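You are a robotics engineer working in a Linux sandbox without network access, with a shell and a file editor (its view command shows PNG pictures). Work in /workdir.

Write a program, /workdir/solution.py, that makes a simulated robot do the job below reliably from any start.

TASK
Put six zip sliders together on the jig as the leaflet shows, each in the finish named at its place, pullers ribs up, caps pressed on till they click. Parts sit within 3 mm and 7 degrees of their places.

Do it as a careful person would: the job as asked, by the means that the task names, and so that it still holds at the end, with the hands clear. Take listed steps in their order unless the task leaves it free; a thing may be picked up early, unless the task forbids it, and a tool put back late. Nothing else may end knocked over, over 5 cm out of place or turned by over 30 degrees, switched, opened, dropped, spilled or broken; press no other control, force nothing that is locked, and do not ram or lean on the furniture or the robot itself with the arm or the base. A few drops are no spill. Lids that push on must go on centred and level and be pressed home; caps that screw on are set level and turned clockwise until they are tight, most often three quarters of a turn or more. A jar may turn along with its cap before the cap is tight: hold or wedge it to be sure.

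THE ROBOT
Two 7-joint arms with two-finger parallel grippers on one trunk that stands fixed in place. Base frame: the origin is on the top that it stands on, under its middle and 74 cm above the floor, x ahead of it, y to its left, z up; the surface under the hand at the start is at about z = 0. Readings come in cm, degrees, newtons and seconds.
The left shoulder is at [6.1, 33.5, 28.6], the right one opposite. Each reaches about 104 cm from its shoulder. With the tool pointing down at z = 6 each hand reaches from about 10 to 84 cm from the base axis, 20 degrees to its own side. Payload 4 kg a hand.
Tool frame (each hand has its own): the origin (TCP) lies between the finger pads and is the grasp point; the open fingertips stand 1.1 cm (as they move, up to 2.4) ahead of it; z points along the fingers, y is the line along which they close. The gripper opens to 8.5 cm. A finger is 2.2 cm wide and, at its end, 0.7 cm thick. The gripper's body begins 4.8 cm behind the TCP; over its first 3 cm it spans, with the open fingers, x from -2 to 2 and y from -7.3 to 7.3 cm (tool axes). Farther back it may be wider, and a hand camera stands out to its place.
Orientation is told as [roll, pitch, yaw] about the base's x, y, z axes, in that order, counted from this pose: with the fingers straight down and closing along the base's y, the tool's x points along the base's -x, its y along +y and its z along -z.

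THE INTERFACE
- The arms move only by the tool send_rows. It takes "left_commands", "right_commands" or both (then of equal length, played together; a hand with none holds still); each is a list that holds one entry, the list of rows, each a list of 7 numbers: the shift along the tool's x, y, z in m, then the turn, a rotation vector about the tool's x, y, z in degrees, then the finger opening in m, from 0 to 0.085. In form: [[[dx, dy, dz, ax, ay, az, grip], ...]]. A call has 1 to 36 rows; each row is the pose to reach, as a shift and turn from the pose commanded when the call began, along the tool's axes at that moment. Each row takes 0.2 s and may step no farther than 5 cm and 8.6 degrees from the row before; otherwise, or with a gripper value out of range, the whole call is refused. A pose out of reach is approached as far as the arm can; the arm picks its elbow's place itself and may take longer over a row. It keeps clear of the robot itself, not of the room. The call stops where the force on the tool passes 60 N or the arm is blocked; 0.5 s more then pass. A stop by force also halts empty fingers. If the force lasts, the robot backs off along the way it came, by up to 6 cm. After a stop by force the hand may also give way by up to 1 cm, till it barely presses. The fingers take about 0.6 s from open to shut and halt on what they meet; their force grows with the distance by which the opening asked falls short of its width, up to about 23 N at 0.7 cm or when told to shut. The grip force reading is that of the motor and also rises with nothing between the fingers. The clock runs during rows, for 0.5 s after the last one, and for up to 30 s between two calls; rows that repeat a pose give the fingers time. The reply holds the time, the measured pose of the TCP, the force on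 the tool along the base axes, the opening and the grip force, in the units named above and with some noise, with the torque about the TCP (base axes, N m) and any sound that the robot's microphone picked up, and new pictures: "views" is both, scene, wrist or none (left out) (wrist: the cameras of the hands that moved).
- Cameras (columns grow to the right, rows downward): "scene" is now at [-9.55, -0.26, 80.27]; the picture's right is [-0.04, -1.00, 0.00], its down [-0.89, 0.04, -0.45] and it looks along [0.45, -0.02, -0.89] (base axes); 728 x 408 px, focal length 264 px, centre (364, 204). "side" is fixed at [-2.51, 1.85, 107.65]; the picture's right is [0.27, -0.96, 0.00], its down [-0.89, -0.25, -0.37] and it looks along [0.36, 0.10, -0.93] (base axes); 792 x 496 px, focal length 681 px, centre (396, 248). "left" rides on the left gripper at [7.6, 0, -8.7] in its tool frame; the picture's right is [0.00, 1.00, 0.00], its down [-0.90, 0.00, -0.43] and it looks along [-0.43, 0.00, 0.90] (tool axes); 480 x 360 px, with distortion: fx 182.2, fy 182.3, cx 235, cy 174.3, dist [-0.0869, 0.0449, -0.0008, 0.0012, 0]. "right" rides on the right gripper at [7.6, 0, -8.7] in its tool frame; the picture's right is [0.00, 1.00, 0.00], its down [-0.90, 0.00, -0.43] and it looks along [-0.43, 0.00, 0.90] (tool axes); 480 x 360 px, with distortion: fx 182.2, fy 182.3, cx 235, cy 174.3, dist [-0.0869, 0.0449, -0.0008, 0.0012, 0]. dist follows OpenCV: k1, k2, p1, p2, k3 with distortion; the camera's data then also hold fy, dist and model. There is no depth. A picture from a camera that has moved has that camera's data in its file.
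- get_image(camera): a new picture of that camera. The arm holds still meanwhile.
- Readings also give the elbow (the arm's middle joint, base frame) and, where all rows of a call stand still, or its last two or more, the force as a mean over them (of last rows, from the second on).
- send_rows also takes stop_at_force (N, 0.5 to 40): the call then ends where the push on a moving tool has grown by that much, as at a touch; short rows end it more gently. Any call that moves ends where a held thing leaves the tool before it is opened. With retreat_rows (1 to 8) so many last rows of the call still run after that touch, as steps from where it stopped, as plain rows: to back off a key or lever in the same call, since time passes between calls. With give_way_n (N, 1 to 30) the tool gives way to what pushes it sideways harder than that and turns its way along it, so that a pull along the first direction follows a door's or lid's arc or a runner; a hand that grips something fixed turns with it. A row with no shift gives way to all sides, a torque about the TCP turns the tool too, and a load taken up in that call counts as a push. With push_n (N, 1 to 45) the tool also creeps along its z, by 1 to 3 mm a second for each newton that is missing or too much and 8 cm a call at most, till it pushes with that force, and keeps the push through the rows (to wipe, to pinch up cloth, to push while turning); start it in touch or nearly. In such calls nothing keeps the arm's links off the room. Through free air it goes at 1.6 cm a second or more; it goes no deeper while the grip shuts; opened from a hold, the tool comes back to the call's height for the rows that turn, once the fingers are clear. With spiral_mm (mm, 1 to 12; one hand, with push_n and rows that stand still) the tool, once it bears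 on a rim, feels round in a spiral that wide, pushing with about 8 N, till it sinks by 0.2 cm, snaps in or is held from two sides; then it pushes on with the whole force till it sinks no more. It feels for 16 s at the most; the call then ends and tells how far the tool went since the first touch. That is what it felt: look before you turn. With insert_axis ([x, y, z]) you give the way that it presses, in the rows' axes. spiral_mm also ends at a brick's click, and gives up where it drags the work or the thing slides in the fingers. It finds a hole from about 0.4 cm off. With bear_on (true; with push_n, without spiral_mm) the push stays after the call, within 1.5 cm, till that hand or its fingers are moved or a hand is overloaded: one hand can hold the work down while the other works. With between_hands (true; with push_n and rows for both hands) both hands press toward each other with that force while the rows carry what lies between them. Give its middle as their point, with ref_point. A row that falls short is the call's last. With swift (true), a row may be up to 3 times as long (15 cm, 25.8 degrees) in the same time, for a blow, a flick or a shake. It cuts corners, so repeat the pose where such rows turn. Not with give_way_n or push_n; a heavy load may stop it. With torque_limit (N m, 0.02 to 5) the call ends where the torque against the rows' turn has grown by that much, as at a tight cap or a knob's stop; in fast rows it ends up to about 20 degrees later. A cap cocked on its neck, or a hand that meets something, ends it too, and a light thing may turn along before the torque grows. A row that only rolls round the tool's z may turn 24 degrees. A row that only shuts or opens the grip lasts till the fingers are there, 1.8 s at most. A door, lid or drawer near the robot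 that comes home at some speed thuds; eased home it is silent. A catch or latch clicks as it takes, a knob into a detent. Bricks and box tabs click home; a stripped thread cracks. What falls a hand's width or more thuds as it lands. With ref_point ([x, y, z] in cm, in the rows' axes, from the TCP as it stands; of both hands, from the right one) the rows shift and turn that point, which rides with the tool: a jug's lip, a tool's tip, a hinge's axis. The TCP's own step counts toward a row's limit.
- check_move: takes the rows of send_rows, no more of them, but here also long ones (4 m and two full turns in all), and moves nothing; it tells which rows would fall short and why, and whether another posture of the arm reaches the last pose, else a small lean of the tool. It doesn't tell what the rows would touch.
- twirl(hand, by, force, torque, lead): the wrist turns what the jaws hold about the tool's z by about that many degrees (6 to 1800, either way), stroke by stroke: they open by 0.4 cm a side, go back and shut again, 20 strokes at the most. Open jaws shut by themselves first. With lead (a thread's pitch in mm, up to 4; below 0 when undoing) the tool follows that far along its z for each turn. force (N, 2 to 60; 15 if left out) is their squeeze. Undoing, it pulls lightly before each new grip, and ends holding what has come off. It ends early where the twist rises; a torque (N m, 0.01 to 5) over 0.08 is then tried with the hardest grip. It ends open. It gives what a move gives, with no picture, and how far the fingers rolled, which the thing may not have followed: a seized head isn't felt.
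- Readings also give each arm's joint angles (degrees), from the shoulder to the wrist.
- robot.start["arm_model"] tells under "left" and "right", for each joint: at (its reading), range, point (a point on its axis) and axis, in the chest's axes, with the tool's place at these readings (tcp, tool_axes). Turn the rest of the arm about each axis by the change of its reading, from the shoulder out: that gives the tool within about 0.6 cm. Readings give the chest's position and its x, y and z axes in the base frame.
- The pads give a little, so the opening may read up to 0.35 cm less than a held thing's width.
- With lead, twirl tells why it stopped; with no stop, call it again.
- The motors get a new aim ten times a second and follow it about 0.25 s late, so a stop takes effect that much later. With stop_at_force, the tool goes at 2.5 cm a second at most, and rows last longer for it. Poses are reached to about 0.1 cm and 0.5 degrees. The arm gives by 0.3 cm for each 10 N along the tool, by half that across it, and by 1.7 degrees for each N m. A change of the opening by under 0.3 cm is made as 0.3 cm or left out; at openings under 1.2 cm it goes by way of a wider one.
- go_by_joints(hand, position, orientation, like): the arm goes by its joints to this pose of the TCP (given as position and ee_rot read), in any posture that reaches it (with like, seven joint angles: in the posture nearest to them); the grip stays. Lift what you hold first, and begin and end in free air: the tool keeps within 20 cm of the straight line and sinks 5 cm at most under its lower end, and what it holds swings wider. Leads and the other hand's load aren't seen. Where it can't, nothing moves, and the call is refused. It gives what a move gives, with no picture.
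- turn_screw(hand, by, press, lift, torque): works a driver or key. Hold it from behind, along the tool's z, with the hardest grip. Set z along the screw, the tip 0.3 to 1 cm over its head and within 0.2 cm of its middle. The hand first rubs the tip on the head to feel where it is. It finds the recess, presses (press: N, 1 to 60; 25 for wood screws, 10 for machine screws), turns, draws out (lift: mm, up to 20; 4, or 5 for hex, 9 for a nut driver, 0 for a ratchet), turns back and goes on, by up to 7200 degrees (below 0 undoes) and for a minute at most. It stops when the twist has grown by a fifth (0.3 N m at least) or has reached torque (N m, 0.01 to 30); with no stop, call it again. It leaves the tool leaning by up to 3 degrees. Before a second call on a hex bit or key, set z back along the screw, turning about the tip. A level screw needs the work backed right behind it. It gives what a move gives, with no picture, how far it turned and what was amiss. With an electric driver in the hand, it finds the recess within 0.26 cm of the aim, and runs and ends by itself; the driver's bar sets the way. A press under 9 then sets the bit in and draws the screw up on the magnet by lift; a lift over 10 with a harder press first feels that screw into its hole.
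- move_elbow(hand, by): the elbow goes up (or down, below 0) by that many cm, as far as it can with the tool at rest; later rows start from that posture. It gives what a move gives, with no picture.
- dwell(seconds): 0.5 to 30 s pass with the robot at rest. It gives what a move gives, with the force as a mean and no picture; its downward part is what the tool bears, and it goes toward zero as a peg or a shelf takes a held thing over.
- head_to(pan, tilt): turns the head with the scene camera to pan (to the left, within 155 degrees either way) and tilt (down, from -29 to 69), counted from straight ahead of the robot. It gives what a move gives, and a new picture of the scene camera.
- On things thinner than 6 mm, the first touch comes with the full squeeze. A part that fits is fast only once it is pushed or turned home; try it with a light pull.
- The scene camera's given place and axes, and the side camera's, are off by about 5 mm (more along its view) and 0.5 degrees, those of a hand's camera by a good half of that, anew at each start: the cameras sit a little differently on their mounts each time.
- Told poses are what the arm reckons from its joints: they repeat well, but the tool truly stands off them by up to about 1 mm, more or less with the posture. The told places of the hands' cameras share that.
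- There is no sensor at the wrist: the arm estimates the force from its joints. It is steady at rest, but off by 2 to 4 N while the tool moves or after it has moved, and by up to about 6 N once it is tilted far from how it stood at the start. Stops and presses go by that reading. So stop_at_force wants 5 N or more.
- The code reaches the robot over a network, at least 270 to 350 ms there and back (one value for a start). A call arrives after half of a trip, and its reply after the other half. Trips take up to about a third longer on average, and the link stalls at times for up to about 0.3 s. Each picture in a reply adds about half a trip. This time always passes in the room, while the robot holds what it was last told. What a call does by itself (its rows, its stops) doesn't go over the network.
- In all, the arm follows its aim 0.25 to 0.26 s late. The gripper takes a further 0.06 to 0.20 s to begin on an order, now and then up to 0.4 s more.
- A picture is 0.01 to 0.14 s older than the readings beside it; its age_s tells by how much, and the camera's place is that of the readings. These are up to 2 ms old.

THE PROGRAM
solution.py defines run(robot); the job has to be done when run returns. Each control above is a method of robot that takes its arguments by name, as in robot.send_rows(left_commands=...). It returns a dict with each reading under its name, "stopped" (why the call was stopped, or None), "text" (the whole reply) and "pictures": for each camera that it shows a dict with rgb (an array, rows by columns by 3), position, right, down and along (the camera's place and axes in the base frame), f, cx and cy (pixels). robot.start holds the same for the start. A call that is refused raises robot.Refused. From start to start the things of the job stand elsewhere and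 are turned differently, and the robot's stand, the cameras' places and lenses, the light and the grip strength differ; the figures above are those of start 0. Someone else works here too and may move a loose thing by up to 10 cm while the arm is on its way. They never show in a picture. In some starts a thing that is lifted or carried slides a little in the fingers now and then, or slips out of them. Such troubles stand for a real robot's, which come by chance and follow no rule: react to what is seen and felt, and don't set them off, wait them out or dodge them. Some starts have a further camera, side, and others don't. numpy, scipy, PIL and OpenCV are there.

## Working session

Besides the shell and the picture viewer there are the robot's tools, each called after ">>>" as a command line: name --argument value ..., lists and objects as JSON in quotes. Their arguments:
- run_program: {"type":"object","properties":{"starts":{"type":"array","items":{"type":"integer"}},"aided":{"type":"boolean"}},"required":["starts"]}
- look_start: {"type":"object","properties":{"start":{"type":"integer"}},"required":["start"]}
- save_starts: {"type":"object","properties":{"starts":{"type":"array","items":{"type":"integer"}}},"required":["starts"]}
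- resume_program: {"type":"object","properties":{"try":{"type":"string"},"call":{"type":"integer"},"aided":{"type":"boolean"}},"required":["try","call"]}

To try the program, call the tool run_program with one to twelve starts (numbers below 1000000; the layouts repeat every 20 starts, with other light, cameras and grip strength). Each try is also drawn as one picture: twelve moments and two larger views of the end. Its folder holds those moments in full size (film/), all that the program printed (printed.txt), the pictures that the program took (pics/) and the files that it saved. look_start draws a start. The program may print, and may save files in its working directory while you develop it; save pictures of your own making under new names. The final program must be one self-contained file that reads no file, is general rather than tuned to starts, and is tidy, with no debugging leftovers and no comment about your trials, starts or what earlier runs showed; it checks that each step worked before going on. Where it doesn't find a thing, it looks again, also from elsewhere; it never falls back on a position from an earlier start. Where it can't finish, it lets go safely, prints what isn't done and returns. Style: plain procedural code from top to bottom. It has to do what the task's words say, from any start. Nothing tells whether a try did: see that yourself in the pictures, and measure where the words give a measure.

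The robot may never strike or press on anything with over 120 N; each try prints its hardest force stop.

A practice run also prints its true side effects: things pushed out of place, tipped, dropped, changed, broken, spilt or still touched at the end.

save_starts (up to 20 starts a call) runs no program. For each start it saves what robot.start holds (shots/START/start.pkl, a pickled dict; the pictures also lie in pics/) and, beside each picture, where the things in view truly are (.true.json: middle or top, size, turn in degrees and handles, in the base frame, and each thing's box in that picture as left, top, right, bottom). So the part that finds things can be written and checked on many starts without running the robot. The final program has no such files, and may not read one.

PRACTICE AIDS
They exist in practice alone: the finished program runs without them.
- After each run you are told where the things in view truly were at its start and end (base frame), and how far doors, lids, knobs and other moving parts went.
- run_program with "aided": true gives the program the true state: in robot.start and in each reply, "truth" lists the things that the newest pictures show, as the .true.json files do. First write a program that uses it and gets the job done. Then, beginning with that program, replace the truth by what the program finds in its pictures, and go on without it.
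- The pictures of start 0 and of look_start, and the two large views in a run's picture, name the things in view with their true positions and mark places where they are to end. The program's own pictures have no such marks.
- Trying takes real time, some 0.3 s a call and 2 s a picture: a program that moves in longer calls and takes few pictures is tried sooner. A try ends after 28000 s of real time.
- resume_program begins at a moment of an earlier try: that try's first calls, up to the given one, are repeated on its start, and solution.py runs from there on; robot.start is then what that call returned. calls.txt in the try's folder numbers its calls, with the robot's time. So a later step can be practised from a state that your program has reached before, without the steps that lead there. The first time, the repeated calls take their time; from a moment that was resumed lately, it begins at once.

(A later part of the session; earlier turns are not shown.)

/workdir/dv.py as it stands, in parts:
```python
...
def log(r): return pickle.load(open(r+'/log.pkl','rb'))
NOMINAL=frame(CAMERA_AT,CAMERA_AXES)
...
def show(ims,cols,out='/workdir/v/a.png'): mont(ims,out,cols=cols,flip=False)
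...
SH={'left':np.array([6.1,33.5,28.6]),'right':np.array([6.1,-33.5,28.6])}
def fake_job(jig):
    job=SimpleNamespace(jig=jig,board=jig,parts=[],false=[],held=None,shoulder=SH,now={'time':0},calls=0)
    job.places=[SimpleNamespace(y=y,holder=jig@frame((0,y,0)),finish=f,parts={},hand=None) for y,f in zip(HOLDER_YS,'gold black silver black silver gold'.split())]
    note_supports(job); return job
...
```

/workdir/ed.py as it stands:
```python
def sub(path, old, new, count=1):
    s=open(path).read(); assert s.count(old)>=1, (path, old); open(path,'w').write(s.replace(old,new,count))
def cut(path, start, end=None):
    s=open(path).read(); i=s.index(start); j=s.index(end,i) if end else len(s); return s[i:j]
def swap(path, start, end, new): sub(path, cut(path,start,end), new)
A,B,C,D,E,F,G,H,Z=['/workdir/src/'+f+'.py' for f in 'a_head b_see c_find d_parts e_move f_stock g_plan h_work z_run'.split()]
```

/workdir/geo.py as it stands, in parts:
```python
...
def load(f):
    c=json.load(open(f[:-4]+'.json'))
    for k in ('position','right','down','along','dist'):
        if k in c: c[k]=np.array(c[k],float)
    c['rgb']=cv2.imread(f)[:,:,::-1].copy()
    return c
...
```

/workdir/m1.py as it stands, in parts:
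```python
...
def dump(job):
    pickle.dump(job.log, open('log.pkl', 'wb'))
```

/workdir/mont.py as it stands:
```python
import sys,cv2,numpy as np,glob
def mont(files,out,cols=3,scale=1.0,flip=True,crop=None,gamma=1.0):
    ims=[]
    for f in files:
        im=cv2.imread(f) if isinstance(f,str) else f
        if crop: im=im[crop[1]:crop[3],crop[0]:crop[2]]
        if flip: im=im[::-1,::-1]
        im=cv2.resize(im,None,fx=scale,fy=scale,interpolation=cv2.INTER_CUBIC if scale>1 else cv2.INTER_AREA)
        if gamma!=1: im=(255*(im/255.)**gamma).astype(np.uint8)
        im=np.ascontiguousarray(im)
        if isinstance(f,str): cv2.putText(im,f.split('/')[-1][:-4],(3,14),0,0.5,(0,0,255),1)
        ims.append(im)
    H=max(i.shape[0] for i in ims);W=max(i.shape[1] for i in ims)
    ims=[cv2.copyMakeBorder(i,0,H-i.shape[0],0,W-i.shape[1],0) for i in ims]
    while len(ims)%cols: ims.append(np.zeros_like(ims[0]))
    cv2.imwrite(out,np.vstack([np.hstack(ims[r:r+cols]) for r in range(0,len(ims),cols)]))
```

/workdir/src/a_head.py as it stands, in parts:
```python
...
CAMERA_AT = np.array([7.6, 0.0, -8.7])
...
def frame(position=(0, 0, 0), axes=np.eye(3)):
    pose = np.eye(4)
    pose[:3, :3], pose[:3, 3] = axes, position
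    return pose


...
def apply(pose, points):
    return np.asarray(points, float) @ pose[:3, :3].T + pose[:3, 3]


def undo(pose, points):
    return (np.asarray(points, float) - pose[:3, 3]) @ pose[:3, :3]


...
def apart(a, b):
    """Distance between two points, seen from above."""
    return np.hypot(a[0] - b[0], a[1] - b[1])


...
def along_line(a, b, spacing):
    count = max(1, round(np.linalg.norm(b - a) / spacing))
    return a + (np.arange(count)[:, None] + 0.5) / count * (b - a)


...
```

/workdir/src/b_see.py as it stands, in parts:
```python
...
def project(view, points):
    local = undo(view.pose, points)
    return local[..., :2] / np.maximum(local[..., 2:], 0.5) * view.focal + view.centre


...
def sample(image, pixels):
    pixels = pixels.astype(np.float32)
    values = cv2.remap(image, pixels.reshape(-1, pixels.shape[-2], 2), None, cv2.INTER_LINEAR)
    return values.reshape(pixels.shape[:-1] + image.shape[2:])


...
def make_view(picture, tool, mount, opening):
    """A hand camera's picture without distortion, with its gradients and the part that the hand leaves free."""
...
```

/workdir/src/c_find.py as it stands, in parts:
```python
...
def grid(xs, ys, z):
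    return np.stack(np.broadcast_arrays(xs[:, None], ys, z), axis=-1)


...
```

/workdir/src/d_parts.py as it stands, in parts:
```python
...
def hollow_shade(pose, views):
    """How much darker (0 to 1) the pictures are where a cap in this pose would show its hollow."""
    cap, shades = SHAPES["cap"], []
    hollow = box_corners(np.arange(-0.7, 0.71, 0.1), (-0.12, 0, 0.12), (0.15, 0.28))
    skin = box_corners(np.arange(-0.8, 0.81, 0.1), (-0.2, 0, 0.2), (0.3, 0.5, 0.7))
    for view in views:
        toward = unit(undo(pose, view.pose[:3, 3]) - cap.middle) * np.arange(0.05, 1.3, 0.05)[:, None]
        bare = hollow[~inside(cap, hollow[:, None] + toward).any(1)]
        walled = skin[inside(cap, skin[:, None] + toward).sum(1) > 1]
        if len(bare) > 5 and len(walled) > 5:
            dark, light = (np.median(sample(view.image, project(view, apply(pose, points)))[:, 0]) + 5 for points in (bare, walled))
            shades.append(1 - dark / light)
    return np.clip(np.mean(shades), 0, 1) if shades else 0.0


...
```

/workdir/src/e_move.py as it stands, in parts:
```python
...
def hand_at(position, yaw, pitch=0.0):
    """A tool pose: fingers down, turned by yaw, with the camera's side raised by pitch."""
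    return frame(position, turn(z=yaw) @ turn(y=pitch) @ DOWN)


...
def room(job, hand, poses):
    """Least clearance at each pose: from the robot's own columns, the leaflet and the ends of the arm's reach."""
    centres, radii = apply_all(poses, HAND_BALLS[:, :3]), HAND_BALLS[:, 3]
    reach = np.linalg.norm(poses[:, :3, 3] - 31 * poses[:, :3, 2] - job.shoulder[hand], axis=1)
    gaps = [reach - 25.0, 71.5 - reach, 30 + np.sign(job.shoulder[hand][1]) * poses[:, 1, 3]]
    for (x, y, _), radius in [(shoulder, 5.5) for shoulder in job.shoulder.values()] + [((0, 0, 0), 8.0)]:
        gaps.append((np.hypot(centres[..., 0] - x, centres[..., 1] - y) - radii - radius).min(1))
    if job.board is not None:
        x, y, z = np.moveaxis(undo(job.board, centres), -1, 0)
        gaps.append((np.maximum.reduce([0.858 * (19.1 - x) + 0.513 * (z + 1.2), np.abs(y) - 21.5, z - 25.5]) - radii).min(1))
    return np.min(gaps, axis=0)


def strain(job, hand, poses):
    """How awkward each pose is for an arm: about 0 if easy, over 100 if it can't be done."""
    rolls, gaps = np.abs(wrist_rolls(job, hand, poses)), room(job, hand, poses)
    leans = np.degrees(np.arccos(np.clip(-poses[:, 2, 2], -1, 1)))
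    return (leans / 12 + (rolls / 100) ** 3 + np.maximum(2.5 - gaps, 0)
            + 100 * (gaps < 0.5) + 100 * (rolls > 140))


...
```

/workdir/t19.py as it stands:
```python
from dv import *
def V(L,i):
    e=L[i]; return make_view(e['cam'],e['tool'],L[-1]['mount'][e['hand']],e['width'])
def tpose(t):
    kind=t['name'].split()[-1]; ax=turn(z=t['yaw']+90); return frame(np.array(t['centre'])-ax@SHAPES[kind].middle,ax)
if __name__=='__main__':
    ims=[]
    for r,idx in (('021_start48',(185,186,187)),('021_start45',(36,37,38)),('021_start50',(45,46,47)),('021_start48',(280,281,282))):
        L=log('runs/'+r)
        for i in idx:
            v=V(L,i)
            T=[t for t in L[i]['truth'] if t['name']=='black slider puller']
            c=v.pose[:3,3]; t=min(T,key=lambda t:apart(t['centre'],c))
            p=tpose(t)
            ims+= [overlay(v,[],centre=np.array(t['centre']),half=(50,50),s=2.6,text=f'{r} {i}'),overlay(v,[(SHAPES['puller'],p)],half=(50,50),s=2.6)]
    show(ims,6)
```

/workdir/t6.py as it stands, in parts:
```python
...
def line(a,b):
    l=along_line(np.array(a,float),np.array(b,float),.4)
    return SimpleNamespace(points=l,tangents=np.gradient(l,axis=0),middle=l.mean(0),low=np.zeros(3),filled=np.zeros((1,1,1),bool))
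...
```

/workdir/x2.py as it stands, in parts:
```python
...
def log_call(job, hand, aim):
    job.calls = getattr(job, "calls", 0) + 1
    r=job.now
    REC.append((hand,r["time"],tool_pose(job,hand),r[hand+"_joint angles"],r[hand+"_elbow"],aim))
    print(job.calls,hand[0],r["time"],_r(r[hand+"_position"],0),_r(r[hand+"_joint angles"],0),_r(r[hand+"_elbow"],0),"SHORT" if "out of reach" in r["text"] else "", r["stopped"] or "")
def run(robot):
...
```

View /workdir/v/a.png

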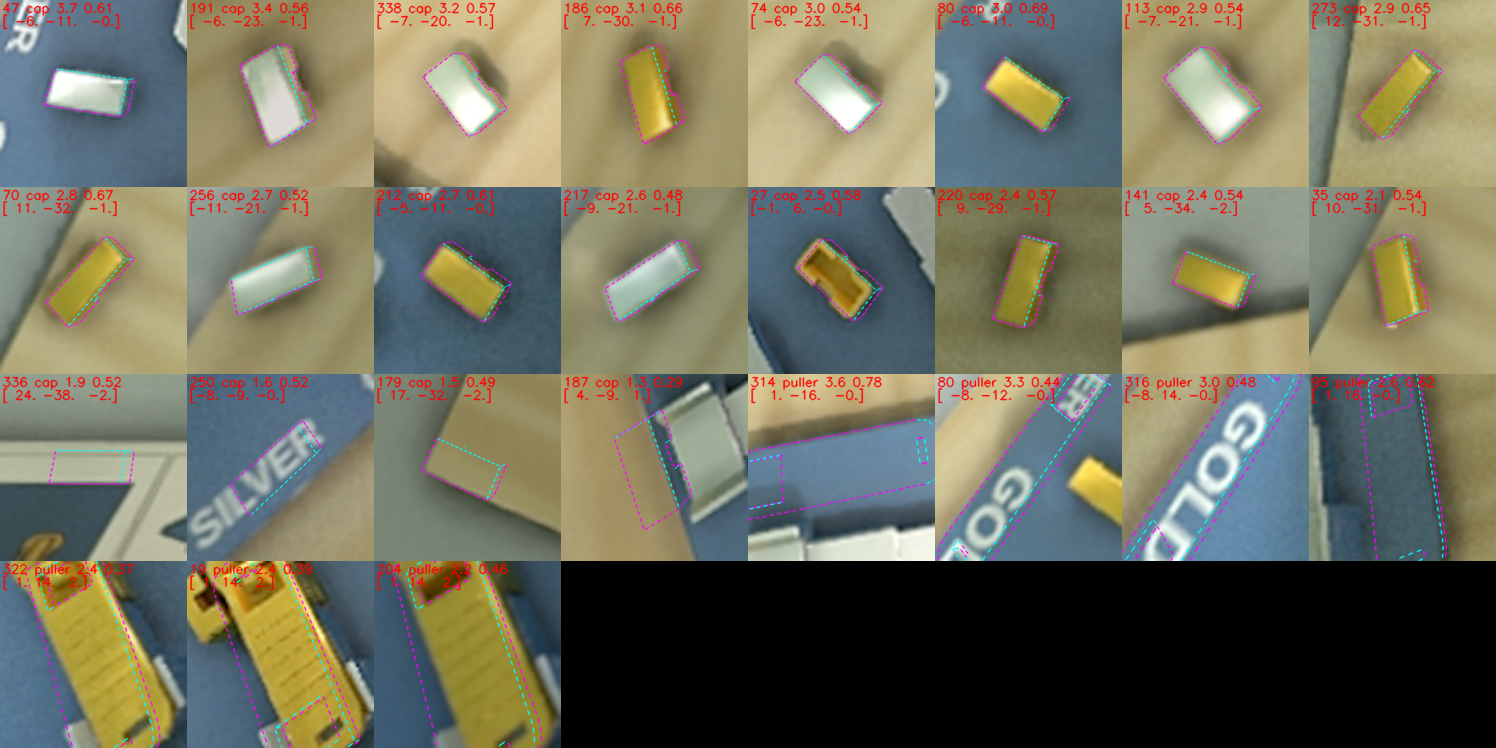

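```bash
cd /workdir && for r in 018_start42 018_start44 019_start44 020_start44 021_start43 021_start47; do echo $r; awk '/^PLAN/{c=($6=="cap")} c&&/in hand|^  set [0-9-]|press|seat p/{print}' runs/$r/printed.txt | cut -c1-125 | sed 's/ c[0-9]* \[[^]]*\]//' | head -34; done 2>/dev/null | cut -c1-110 | head -120
```

```text
018_start42
  seat p81 body [-0.02, -0.06, -0.0] [-0.0, -0.0, 0.6] s4.8 [0.76, 0.52, 0.69] T[g [0.01, 0.01, 0.0] y0 t0]
  seat p81 puller [-0.06, 0.02, -0.05] [-1.9, 0.9, -0.8] s11.4 [0.73, 0.62, 0.7] T[g [0.05, 0.05, 0.11] y0 t0]
  in hand p83 [0.08, -0.0, -0.0] [-0.0, -1.0, 0.0] s0.7 [0.67] T[g [0.0, -0.0, 0.02] y1 t0]
  set 0.13 F [0.8, 1.6, -0.9] w 0.93 
  press 0.30: 0.12 F [0.9, -0.7, 8.9] w 0.0 
  press 0.70: 0.00 F [-0.1, -1.8, 14.7] w 0.0 SNAP
  seat p194 body [0.01, -0.05, -0.0] [0.0, 0.0, -0.1] s2.4 [0.51, 0.37, 0.54] T[b [-0.02, -0.01, 0.0] y0 t0]
  seat p194 puller [-0.09, -0.02, 0.02] [-0.2, 1.6, -0.9] s5.5 [0.51, 0.45, 0.44] T[b [0.03, -0.02, 0.04] y0 t
  in hand p210 [0.07, -0.0, -0.0] [-0.0, -1.8, 0.0] s0.5 [0.58] T[b [0.05, 0.03, 0.06] y0 t1]
  set 0.09 F [-0.4, 1.7, 1.4] w 0.93 
  press 0.30: 0.11 F [0.4, -2.6, 7.3] w 0.0 
  press 0.70: 0.01 F [-0.5, -4.8, 15.1] w 0.0 SNAP
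  seat p213 body [-0.02, -0.08, 0.0] [-0.0, -0.0, 1.2] s5.0 [0.44, 0.65, 0.83] T[s [0.09, 0.02, 0.0] y0 t0]
  seat p213 puller [0.0, -0.04, 0.01] [-1.0, 0.8, -0.7] s11.0 [0.75, 0.7, 0.68] T[s [0.06, 0.01, 0.05] y0 t0]
  in hand p215 [0.03, -0.0, 0.0] [-0.1, -3.2, 0.0] s1.0 [0.81] T[s [0.1, 0.01, 0.05] y1 t0]
  set 0.40 F [-1.5, -2.3, 6.9] w 0.93 
  press 0.30: 0.11 F [-2.1, -2.1, 11.3] w 0.0 
  press 0.70: -0.01 F [-3.6, -2.6, 16.1] w 0.0 SNAP
  seat p222 body [0.01, -0.05, 0.0] [0.0, -0.0, -0.2] s1.9 [0.43, 0.37, 0.48] T[b [0.06, -0.01, 0.0] y0 t0]
  seat p222 puller [0.0, 0.01, 0.02] [-1.1, 1.9, -0.5] s3.9 [0.45, 0.41, 0.42] T[b [0.03, 0.04, 0.04] y0 t0]
  in hand p224 [0.02, -0.0, -0.0] [-0.0, -2.0, -0.0] s0.4 [0.64] T[b [-0.01, 0.01, 0.01] y0 t1]
  set 0.10 F [1.1, -1.7, 1.3] w 0.93 
  press 0.30: 0.12 F [-0.1, 0.1, 9.2] w 0.0 
  press 0.70: -0.01 F [-1.3, -1.1, 17.1] w 0.0 SNAP
  in hand p226 [0.07, 0.0, -0.0] [-0.0, 0.5, -0.0] s0.8 [0.74] 
  set 0.12 F [-0.6, -0.5, 1.5] w 0.93 
  press 0.30: 0.14 F [-1.6, 1.2, 6.9] w 0.0 
  press 0.70: 0.11 F [-2.0, 2.4, 13.5] w 0.0 
  press 0.95: 0.00 F [-3.0, 3.0, 17.5] w 0.0 SNAP
  seat p233 body [-0.03, -0.02, -0.0] [-0.0, -0.0, 0.2] s4.3 [0.64, 0.57, 0.47] T[g [0.12, -0.05, 0.0] y0 t0]
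  seat p233 puller [0.02, 0.01, -0.07] [-0.8, 1.8, -0.2] s11.2 [0.72, 0.7, 0.59] T[g [0.07, 0.03, 0.13] y0 t0]
  in hand p235 [0.08, -0.0, -0.0] [0.0, 0.8, -0.0] s0.7 [0.64] 
  set 0.11 F [-0.1, -1.6, -1.5] w 0.93 
  press 0.30: 0.08 F [-1.1, 0.3, 12.5] w 0.0 
018_start44
  seat p1776 body [0.0, 0.0, 0.0] [-0.0, -0.0, -0.0] s0.0 [0.0, 0.0, 0.0] T[s [0.23, 0.15, -0.0] y0 t0]
019_start44
020_start44
021_start43
  seat p117 body [-0.02, -0.06, -0.0] [-0.0, -0.0, -0.2] s4.2 [0.64, 0.65, 0.51] T[g [-0.06, 0.02, 0.0] y0 t0]
  seat p117 puller [0.04, -0.09, -0.03] [0.5, 1.4, 0.1] s8.8 [0.64, 0.61, 0.59] T[g [-0.03, -0.02, 0.09] y1 t0
  in hand p119 [-0.45, -0.0, 0.0] [-0.0, 0.6, 0.0] s0.7 [0.76] T[g [-0.03, -0.0, 0.09] y0 t0]
  set 0.53 F [-1.6, -2.1, 9.9] w 0.91 
  press 0.30: 0.57 F [-2.4, -3.7, 16.3] w 0.0 
  press 0.70: 0.56 F [-3.3, -5.6, 23.0] w 0.0 
  press 0.95: 0.55 F [-4.0, -6.6, 26.1] w 0.0 
  press 1.20: 0.49 F [-3.0, 0.2, 26.3] w 0.0 
  press 1.50: 0.29 F [-2.1, 3.3, 25.9] w 0.0 
  seat p122 cap [0.54, -0.16, 0.66] [0.9, -1.0, 3.9] s1.2 [0.38, 0.47, 0.35] T[g [-0.05, -0.01, -0.18] y-1 t11
  seat p122 cap [0.54, -0.16, 0.66] [0.9, -1.0, 3.9] s1.2 [0.38, 0.47, 0.35] T[g [-0.05, -0.01, -0.18] y-1 t11
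  seat p129 body [-0.02, -0.07, -0.0] [0.0, -0.0, 0.1] s4.1 [0.75, 0.81, 0.44] T[g [-0.1, 0.03, 0.0] y0 t0]
  seat p129 puller [0.08, -0.09, -0.08] [0.4, 0.7, 0.3] s8.3 [0.63, 0.62, 0.59] T[g [-0.0, -0.02, 0.14] y1 t0]
  in hand p131 [-0.39, -0.0, 0.0] [-0.0, 0.3, 0.0] s0.7 [0.75] T[g [-0.08, 0.0, 0.02] y-180 t1]
  set 0.57 F [-1.0, -2.0, 9.7] w 0.91 
  press 0.30: 0.56 F [-2.6, -4.1, 17.3] w 0.0 
  press 0.70: 0.57 F [-3.4, -5.3, 22.2] w 0.0 
  press 0.95: 0.54 F [-4.2, -5.5, 25.9] w 0.0 
  press 1.20: 0.56 F [-4.4, -4.3, 28.2] w 0.0 
  press 1.50: 0.33 F [-2.4, 3.4, 24.7] w 0.0 
  seat p134 cap [0.59, -0.16, 0.62] [0.8, -0.5, 3.5] s1.3 [0.37, 0.41, 0.37] T[g [-0.04, 0.01, -0.13] y179 t10
  seat p134 cap [0.59, -0.16, 0.62] [0.8, -0.5, 3.5] s1.3 [0.37, 0.41, 0.37] T[g [-0.04, 0.01, -0.13] y179 t10
  seat p294 body [-0.01, 0.12, -0.0] [-0.0, -0.0, 0.4] s1.6 [0.47, 0.34, 0.51] T[b [-0.01, -0.03, 0.0] y0 t0]
  seat p294 puller [0.01, 0.04, -0.09] [0.4, 1.1, 0.6] s3.1 [0.41, 0.39, 0.39] T[b [-0.05, 0.01, 0.15] y0 t0]
  in hand p296 [-0.48, 0.0, 0.0] [0.0, 0.7, 0.0] s0.1 [0.41] T[b [0.03, -0.03, 0.07] y0 t0]
  set 0.55 F [0.1, -4.4, 8.9] w 0.91 
  press 0.30: 0.55 F [-1.3, -5.0, 18.7] w 0.0 
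  press 0.70: 0.54 F [-1.8, -5.6, 23.7] w 0.0 
  press 0.95: 0.56 F [-2.9, -3.2, 25.4] w 0.0 
  press 1.20: 0.35 F [-1.6, 1.5, 24.7] w 0.0 
  press 1.50: 0.27 F [-1.8, 2.8, 27.2] w 0.0 
  seat p299 cap [0.35, -0.09, 0.54] [0.0, 0.2, -2.6] s-0.2 [0.21, 0.37, 0.25] T[b [0.18, -0.03, -0.05] y-3 t9]
  seat p299 cap [0.35, -0.09, 0.54] [0.0, 0.2, -2.6] s-0.2 [0.21, 0.37, 0.25] T[b [0.18, -0.03, -0.05] y-3 t9]
  seat p305 cap [0.51, 0.02, 0.75] [0.2, -0.4, -1.7] s-0.2 [0.28, 0.28, 0.26] T[b [0.02, -0.14, -0.27] y-3 t9]
021_start47
  seat p110 body [-0.05, -0.1, -0.0] [-0.0, -0.0, 0.7] s4.6 [0.66, 0.48, 0.51] T[g [0.01, 0.07, -0.0] y0 t0]
  seat p110 puller [-0.01, -0.06, -0.1] [-1.5, 1.1, -1.0] s10.5 [0.69, 0.6, 0.64] T[g [-0.0, 0.07, 0.16] y0 t0
  in hand p112 [0.03, -0.0, -0.0] [0.0, 0.0, 0.0] s0.4 [0.58] T[g [0.06, -0.01, 0.05] y-180 t1]
  set 0.13 F [1.5, -1.2, 3.2] w 0.92 
  press 0.30: 0.09 F [-0.9, -3.8, 12.6] w 0.0 
  press 0.70: -0.01 F [-1.4, -3.6, 16.5] w 0.0 SNAP
  seat p201 body [-0.02, 0.07, -0.0] [0.0, 0.0, 1.8] s1.4 [0.42, 0.33, 0.42] T[b [-0.03, -0.06, -0.0] y0 t0]
  seat p201 puller [-0.01, 0.04, -0.06] [-0.4, 1.6, 0.8] s2.5 [0.38, 0.37, 0.34] T[b [0.05, -0.04, 0.12] y0 t0
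  in hand p203 [0.16, 0.01, -0.0] [-0.0, -1.3, 0.0] s0.2 [0.5] T[b [0.04, 0.06, 0.05] y-178 t0]
  set 0.06 F [0.3, -1.4, 2.1] w 0.92 
  press 0.30: 0.10 F [-0.4, -2.0, 10.2] w 0.0 
  press 0.70: -0.01 F [-1.4, -3.6, 17.5] w 0.0 SNAP
  seat p206 body [-0.03, -0.04, 0.0] [-0.0, -0.0, 0.8] s4.5 [0.39, 0.67, 0.7] T[s [-0.02, -0.03, -0.0] y-1 t0]
  seat p206 puller [0.0, -0.06, 0.01] [-1.1, 0.3, -0.3] s9.8 [0.75, 0.66, 0.7] T[s [0.05, 0.01, 0.05] y0 t0]
  seat p216 body [-0.06, -0.14, 0.0] [-0.0, 0.0, 0.6] s4.0 [0.45, 0.5, 0.55] T[s [-0.01, 0.08, -0.0] y-1 t0]
  seat p216 puller [0.03, -0.11, 0.09] [-2.2, 1.9, -1.7] s10.9 [0.69, 0.66, 0.67] T[s [0.03, 0.12, -0.03] y0 t
  seat p223 cap [0.19, -0.1, 0.58] [0.0, 0.6, -2.0] s0.0 [0.34, 0.2, 0.37] 
  seat p344 body [-0.02, 0.12, -0.0] [0.0, -0.0, 0.7] s1.4 [0.41, 0.34, 0.36] T[b [0.01, -0.02, -0.0] y-1 t0]
  seat p344 puller [-0.12, 0.06, -0.08] [-0.5, 1.5, 1.6] s2.4 [0.36, 0.37, 0.35] T[b [0.0, 0.09, 0.14] y0 t0]
  in hand p346 [-0.02, 0.0, 0.0] [-0.0, -0.6, -0.0] s0.1 [0.5] T[b [-0.05, 0.0, 0.02] y1 t1]
  set 0.42 F [-0.1, -0.8, 12.5] w 0.92 
  press 0.30: 0.11 F [-0.9, -0.6, 12.7] w 0.0 
  press 0.70: -0.00 F [-2.3, -1.6, 21.1] w 0.0 SNAP
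  seat p413 body [0.02, 0.1, -0.0] [0.0, -0.0, 0.2] s3.4 [0.53, 0.68, 0.44] T[g [0.03, 0.04, -0.0] y-1 t0]
  seat p413 puller [-0.05, 0.04, -0.05] [0.1, 1.5, 0.4] s10.2 [0.64, 0.65, 0.62] T[g [-0.05, -0.04, 0.11] y-1 
  in hand p415 [0.02, -0.0, -0.0] [0.0, 2.0, -0.0] s0.5 [0.52] 
  set 0.41 F [-2.2, -2.6, 11.8] w 0.92 
  press 0.30: 0.10 F [-0.9, -0.7, 13.4] w 0.0 
  press 0.70: -0.04 F [-2.3, -0.9, 20.7] w 0.0 SNAP
```

```bash
cd /workdir && grep -n '!!' runs/021_start50/printed.txt | head -8 | cut -c1-220; n=$(grep -n '!!' runs/021_start50/printed.txt | head -1 | cut -d: -f1); sed -n "$((n-3)),$((n+2))p" runs/021_start50/printed.txt | cut -c1-160; grep ^jig runs/021_start50/printed.txt; python - <<'E'
import json,glob
for s in range(20):
    T={}
    for f in glob.glob(f'shots/{s}/pics/*.true.json'):
        d=json.load(open(f)); 
        for t in (d if isinstance(d,list) else d.get('things',[])): T[t['name']]=t
    if s==0: print([k for k in T])
    print(s,[(k[:10],t['centre'],t['size'],t['yaw']) for k,t in T.items() if 'slider' not in k][:3])
E
```

```text
41:  !! call 132 right [18.93, -45.02, 8.11] aim [14.1, -50.4, 8.1] None ['right hand out of reach, approached as far as the arm can: row 10 (row 10: joint 1, 7 at its end (1 is at the shoulder);']
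42:  !! call 134 right [19.61, -45.96, 8.25] aim [23.5, -52.1, 8.1] None ['right hand out of reach, approached as far as the arm can: row 2 (row 2: joint 1, 7 at its end (1 is at the shoulder); s']
110:  !! call 276 right [44.37, -59.98, 7.57] aim [43.5, -62.4, 7.6] None ['right hand out of reach, approached as far as the arm can: row 4 (row 4: joint 1 at its end (1 is at the shoulder); shor']
111:  !! call 278 right [48.36, -60.1, 7.58] aim [52.1, -60.4, 7.6] None ['right hand out of reach, approached as far as the arm can: row 3 (row 3: joint 1 at its end (1 is at the shoulder); shor']
123:  !! call 312 right [44.42, -59.89, 7.57] aim [43.5, -62.4, 7.6] None ['right hand out of reach, approached as far as the arm can: row 4 (row 4: joint 1 at its end (1 is at the shoulder); shor']
124:  !! call 314 right [48.49, -59.96, 7.67] aim [52.1, -60.4, 7.6] None ['right hand out of reach, approached as far as the arm can: row 3 (row 3: joint 1 at its end (1 is at the shoulder); shor']
131:  !! call 329 right [46.68, -60.15, 7.66] aim [45.8, -61.3, 7.6] None ['right hand out of reach, approached as far as the arm can: row 4 (row 4: joint 1 at its end (1 is at the shoulder); shor']
132:  !! call 331 right [47.48, -60.21, 7.62] aim [54.5, -62.4, 7.6] None ['right hand out of reach, approached as far as the arm can: row 2 (row 2: joint 1 at its end (1 is at the shoulder); shor']
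  examine p98 [36.5, -27.6] None
  examine p101 [24.7, 6.0] None
  examine p104 [36.5, -29.6] None
  !! call 132 right [18.93, -45.02, 8.11] aim [14.1, -50.4, 8.1] None ['right hand out of reach, approached as far as the arm can: row 10 (row 10: joint 1, 7 at
  !! call 134 right [19.61, -45.96, 8.25] aim [23.5, -52.1, 8.1] None ['right hand out of reach, approached as far as the arm can: row 2 (row 2: joint 1, 7 at i
  examine p107 [21.9, -43.8] None
jig [32.9, -11.38, 1.9] ['g', 'b', 's', 'b', 's', 'g'] t 584.4 missing set() 18
['gold slider body', 'gold slider puller', 'black slider body', 'black slider puller', 'silver slider body', 'silver slider puller', 'gold slider cap', 'black slider cap', 'silver slider cap']
0 []
1 []
2 []
3 []
4 []
5 []
6 []
7 []
8 []
9 []
10 []
11 []
12 []
13 []
14 []
15 []
16 []
17 []
18 []
19 []
```

```bash
cd /workdir && cat > t20.py <<'E'
from dv import *
import json
P=[];JY=[]
for s in range(20):
    T={}
    for f in glob.glob(f'shots/{s}/pics/*.true.json'):
        d=json.load(open(f))
        for t in (d if isinstance(d,list) else d.get('things',[])): T[(t['name'],tuple(t['centre']))]=t
    T=list(T.values()); pul=np.array([t['centre'] for t in T if 'puller' in t['name']])
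    j=np.array([pul[:,0].mean()-11.7,pul[:,1].mean()]); JY.append(j)
    P+=[(*t['centre'][:2],*(np.array(t['centre'][:2])-j),'body' in t['name']) for t in T if 'puller' not in t['name']]
P=np.array(P); pickle.dump((P,np.array(JY)),open('partpos.pkl','wb'))
for b in (1,0):
    q=P[P[:,4]==b]; print('base',q[:,:2].min(0),q[:,:2].max(0),'jig',q[:,2:4].min(0),q[:,2:4].max(0))
im=np.full((700,1400,3),255,np.uint8)
for x,y,_,_,b in P: cv2.circle(im,(int(700-y*10),int(700-x*10)),5,(200,0,0) if b else (0,0,200),-1)
for y in (33.5,-33.5): cv2.circle(im,(int(700-y*10),int(700-61)),55,(0,0,0),1)
for j in JY: cv2.circle(im,(int(700-j[1]*10),int(700-j[0]*10)),4,(0,150,0),-1)
for x in range(0,70,10): cv2.putText(im,str(x),(5,700-x*10),0,.5,(0,0,0)); cv2.line(im,(0,700-x*10),(1400,700-x*10),(220,220,220))
for y in range(-60,70,10): cv2.putText(im,str(y),(700-y*10,15),0,.5,(0,0,0)); cv2.line(im,(700-y*10,0),(700-y*10,700),(220,220,220))
cv2.imwrite('v/a.png',cv2.resize(im,None,fx=.7,fy=.7,interpolation=cv2.INTER_AREA))
E
python t20.py; sed -n '100,112p' runs/021_start50/printed.txt | cut -c1-150; grep -n "56.9, -38" runs/021_start50/printed.txt | head -2 | cut -c1-150; grep -n "stopped" runs/021_start50/printed.txt | cut -c1-200 | head
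```

```text
base [14.2  1.9] [51.5 47. ] jig [-13.6    1.57] [18.7 39.4]
base [ 14.8 -45.8] [ 45.3 -14.5] jig [-16.4  -38.43] [ 12.5  -19.53]
  examine p187 [44.9, -29.4] None
  examine p190 [50.1, -37.4] None
  examine p193 [54.7, -41.2] None
  examine p193 [52.3, -43.0] None
  examine p196 [47.9, -44.6] None
  examine p199 [52.7, -45.0] None
  examine p199 [52.8, -48.2] None
  examine p202 [51.2, -52.4] None
  examine p205 [57.0, -55.6] None
  examine p208 [50.8, -56.6] None
  !! call 276 right [44.37, -59.98, 7.57] aim [43.5, -62.4, 7.6] None ['right hand out of reach, approached as far as the arm can: row 4 (row 4: joint
  !! call 278 right [48.36, -60.1, 7.58] aim [52.1, -60.4, 7.6] None ['right hand out of reach, approached as far as the arm can: row 3 (row 3: joint 
  examine p211 [53.2, -60.8] None
27:  examine p71 [56.9, -38.0] None
28:  examine p74 [56.9, -38.0] None
145:  !! call 366 right [34.27, -39.66, 3.99] aim [34.3, -39.6, 3.4] stopped in row 3 (right hand): the force on the tool changed by as muc []
149:  !! call 375 right [34.36, -39.8, 4.02] aim [34.3, -39.7, 3.4] stopped in row 3 (right hand): the force on the tool changed by as muc []
153:  !! call 384 right [34.27, -39.78, 4.02] aim [34.3, -39.7, 3.4] stopped in row 3 (right hand): the force on the tool changed by as muc []
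157:  !! call 393 right [34.41, -39.7, 4.02] aim [34.3, -39.7, 3.4] stopped in row 3 (right hand): the force on the tool changed by as muc []
194:  !! call 492 right [55.75, -46.83, 9.4] aim [63.1, -45.5, 7.6] stopped in row 4 (right hand): the force on the tool passed its limit  []
200:  !! call 506 right [33.78, -41.92, 4.21] aim [33.7, -41.8, 3.5] stopped in row 3 (right hand): the force on the tool changed by as muc []
204:  !! call 514 right [33.83, -41.87, 4.21] aim [33.8, -41.8, 3.5] stopped in row 3 (right hand): the force on the tool changed by as muc []
208:  !! call 522 right [33.82, -41.92, 4.18] aim [33.8, -41.9, 3.5] stopped in row 3 (right hand): the force on the tool changed by as muc []
212:  !! call 530 right [33.83, -41.89, 4.22] aim [33.8, -41.8, 3.5] stopped in row 3 (right hand): the force on the tool changed by as muc []
```

View /workdir/v/a.png

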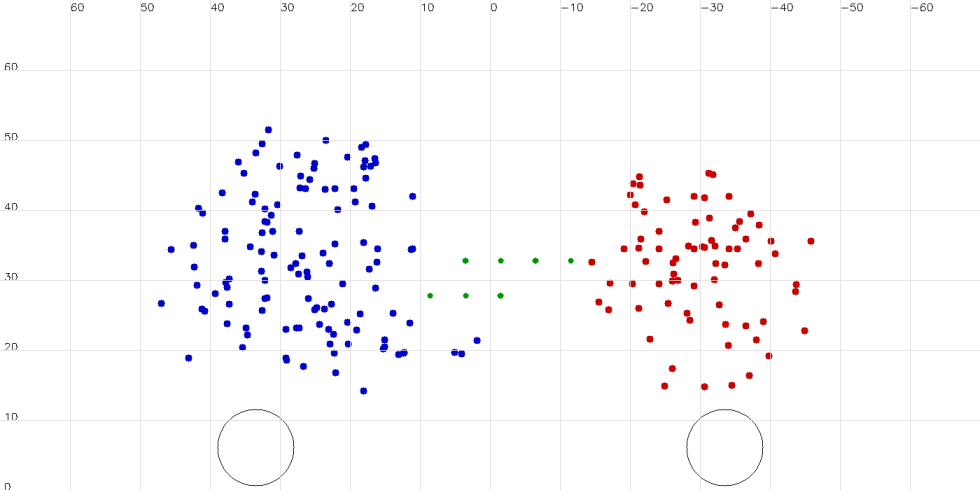

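```bash
cd /workdir && python - <<'E'
from t19 import *
ims=[]
def draw(L,i,jig,txt):
    v=V(L,i); im=cv2.resize(v.rgb[...,::-1].copy(),None,fx=1.05,fy=1.05)
    P=np.array([(19.1,-21.5,-1.2),(19.1,21.5,-1.2),(19.1+26.7*.598,21.5,25.5),(19.1+26.7*.598,-21.5,25.5),(19.1,-21.5,-1.2)])
    for a,b in zip(P,P[1:]):
        q=apply(jig,along_line(a,b,0.6)); q=q[undo(v.pose,q)[:,2]>1]
        if len(q):
            for u in project(v,q)*1.05: cv2.circle(im,tuple(int(x) for x in np.clip(u,-999,999)),1,(255,0,255),-1)
    im=np.ascontiguousarray(im[::-1,::-1]); cv2.putText(im,txt,(3,16),0,.55,(0,0,255),2); return im
for r,idx in (('021_start50',(3,7,4,69,70,71)),('021_start48',(3,7)),('021_start47',(7,))):
    L=log('runs/'+r); jig=pickle.loads(L[-1]['states'][0][1])['jig']
    for i in idx: ims.append(draw(L,i,jig,'%s p%d %s'%(r,i,np.round(undo(jig,L[i]['tool'][:3,3]),0))))
show(ims,3)
E
```

```text
(no output)
```

View /workdir/v/a.png

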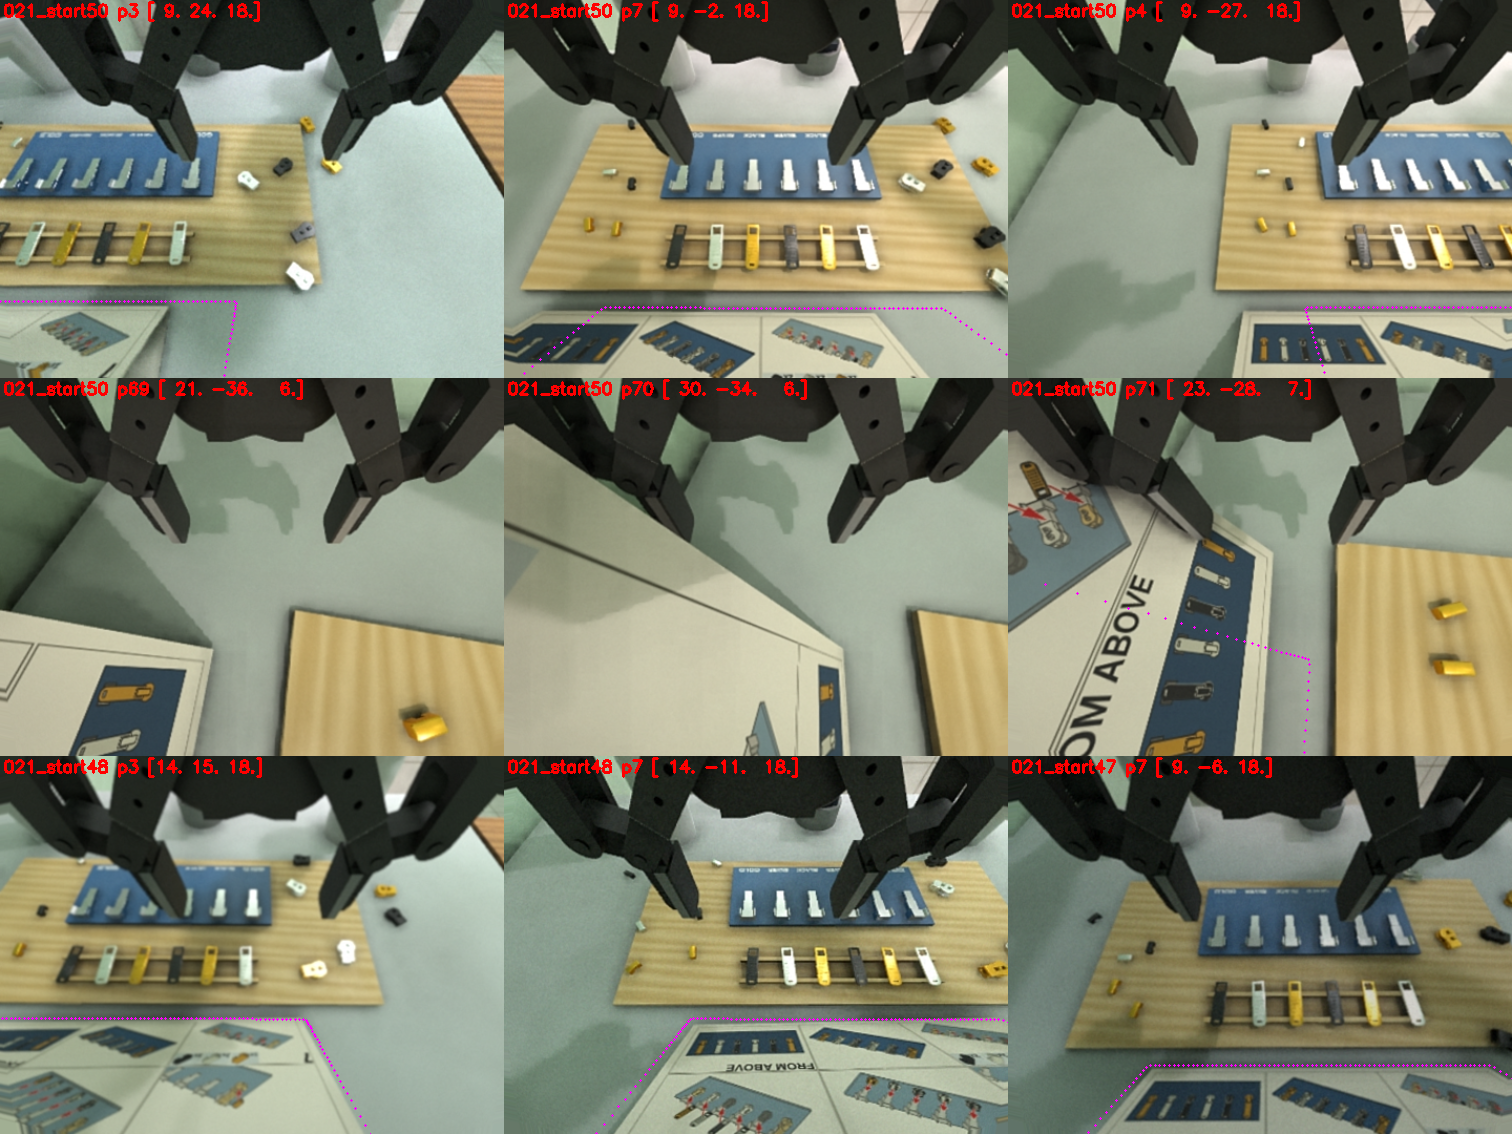

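```bash
cd /workdir && python - <<'E'
from dv import *
P,JY=pickle.load(open('partpos.pkl','rb'))
ims=[]
for s in range(20):
    st=pickle.load(open(f'shots/{s}/start.pkl','rb')); c=st['pictures']['scene']
    pose=frame(c['position'],np.array([c['right'],c['down'],c['along']]).T)
    v=SimpleNamespace(pose=pose,focal=c['f'],centre=np.array([c['cx'],c['cy']]))
    jx=27.8 if JY[s][0]<30 else 32.8; jy=round((JY[s][1]+1.4)/5)*5-1.4
    ys=np.arange(36,-36,-.2); hs=np.arange(14,-8,-.2)
    pts=np.stack(np.broadcast_arrays(jx+19.1+0.513*hs[:,None],jy+ys[None],0.7+0.858*hs[:,None]),-1)
    im=np.ascontiguousarray(sample(c['rgb'],project(v,pts))[...,::-1])
    for y in (21.5,-21.5): cv2.line(im,(int((36-y)*5),60),(int((36-y)*5),110),(255,0,255))
    cv2.line(im,(0,70),(30,70),(255,0,255));cv2.line(im,(330,70),(360,70),(255,0,255))
    cv2.putText(im,'%d (%.0f,%.0f)'%(s,jx,jy),(3,14),0,.5,(0,0,255),1); ims.append(im)
show(ims,4)
E
```

```text
(no output)
```

View /workdir/v/a.png

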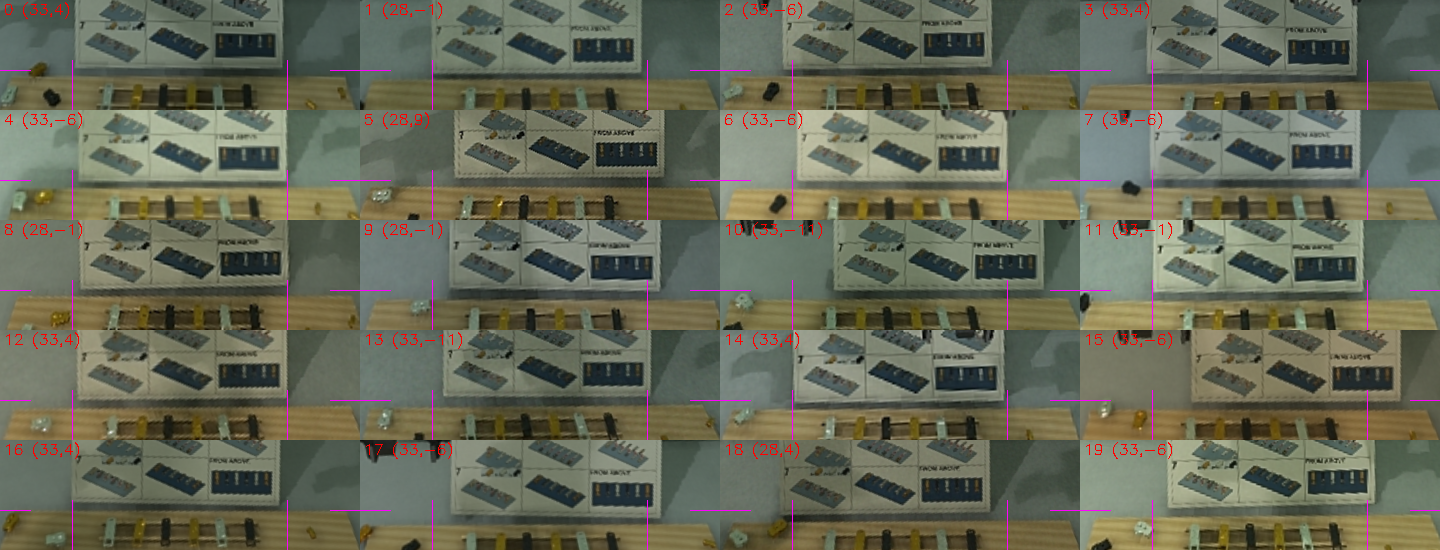

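```bash
cd /workdir && python - <<'E'
from ed import *
sub(E,"""    reach = np.linalg.norm(poses[:, :3, 3] - 31 * poses[:, :3, 2] - job.shoulder[hand], axis=1)
    gaps = [reach - 25.0, 71.5 - reach, 30 + np.sign(job.shoulder[hand][1]) * poses[:, 1, 3]]
""","""    wrist = (poses[:, :3, 3] - 31 * poses[:, :3, 2] - job.shoulder[hand]).T
    reach, outward = np.linalg.norm(wrist, axis=0), np.sign(job.shoulder[hand][1]) * poses[:, 1, 3]
    upright = np.hypot(np.hypot(*wrist[:2]) - 6.5, wrist[2] - 41.6) - 31.4
    gaps = [reach - 25.0, 71.5 - reach, upright, 30 + outward, 57 - outward]
""")
E
cat > t21.py <<'E'
from t19 import *
L=log('runs/021_start48'); lens=make_view(L[0]['cam'],np.eye(4),NOMINAL,8.5); lens.free=cv2.erode(lens.free,np.ones((13,13)))
job=fake_job(frame((27.8,8.5,1.9)))
pts=grid(np.arange(12,54,1.),np.arange(-10,53,1.),1.0); ok=apart(np.moveaxis(pts,-1,0),SH['left'])>8; ok&=(pts[...,1]>0)
def qual(p):
    loc=undo(p,pts); f=sample(lens.free,project(lens,loc))>.9; s=apply(p,CAMERA_AT)-pts; r=np.linalg.norm(s,axis=-1)
    return f*182*np.sqrt(s[...,2]/r)/r
def rate(ps):
    q=np.sort(np.array([qual(p) for p in ps]+[qual(hand_at((a[0],-a[1],a[2]),-a[3],a[4])) for a in []]),0)
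    t=q[-1]+0.5*q[-2]; return np.percentile(t[ok],(0.5,3,20,50)),t
old=[hand_at((x,y,20),180) for x,y in ((42,38),(21,38),(21,13),(42,13))]
print('old',rate(old)[0],room(job,'left',np.array(old)))
rng=np.random.default_rng(0)
def P(a): return [hand_at(b[:3],180+b[3]) for b in a]
for n in (4,5):
  best=np.array([(42,38,20,0),(33,42,12,0),(25,11,15,0),(42,13,20,0),(24,22,9,0)][:n],float); bs=-9
  for it in range(2500):
    a=best.copy(); k=rng.integers(n); a[k]+=np.round(rng.normal(0,(2,3,1.5,2))*(1,1,1,5)*(it>0)); a[:,3]=np.clip(a[:,3],-80,80); a[:,1]=np.minimum(a[:,1],45); a[:,2]=np.maximum(a[:,2],10); a[:,0]=np.minimum(a[:,0],42)
    ps=P(a); s=rate(ps)[0]@(1,1,1,.5)-5*np.maximum(1-room(job,'left',np.array(ps)),0).sum()-strain(job,'left',np.array(ps)).clip(0,9).sum()*.1
    if s>bs: bs,best=s,a
  print(best.tolist(),rate(P(best))[0],room(job,'left',np.array(P(best))))
E
python t21.py
```

```text
old [4.87 5.68 7.3  8.27] [  3.95 -10.17  -4.5    8.38]
[[42.0, 38.0, 23.0, -10.0], [35.0, 42.0, 17.0, -15.0], [20.0, 11.0, 13.0, 35.0], [38.0, 12.0, 19.0, 43.0]] [5.   5.31 7.24 8.75] [2.41 1.02 1.53 6.42]
[[39.0, 41.0, 21.0, -2.0], [31.0, 39.0, 11.0, 80.0], [17.0, 9.0, 11.0, 31.0], [42.0, 22.0, 18.0, -13.0], [29.0, 15.0, 14.0, 51.0]] [6.53 7.23 8.69 9.84] [1.36 2.6  3.36 6.32 2.68]
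```

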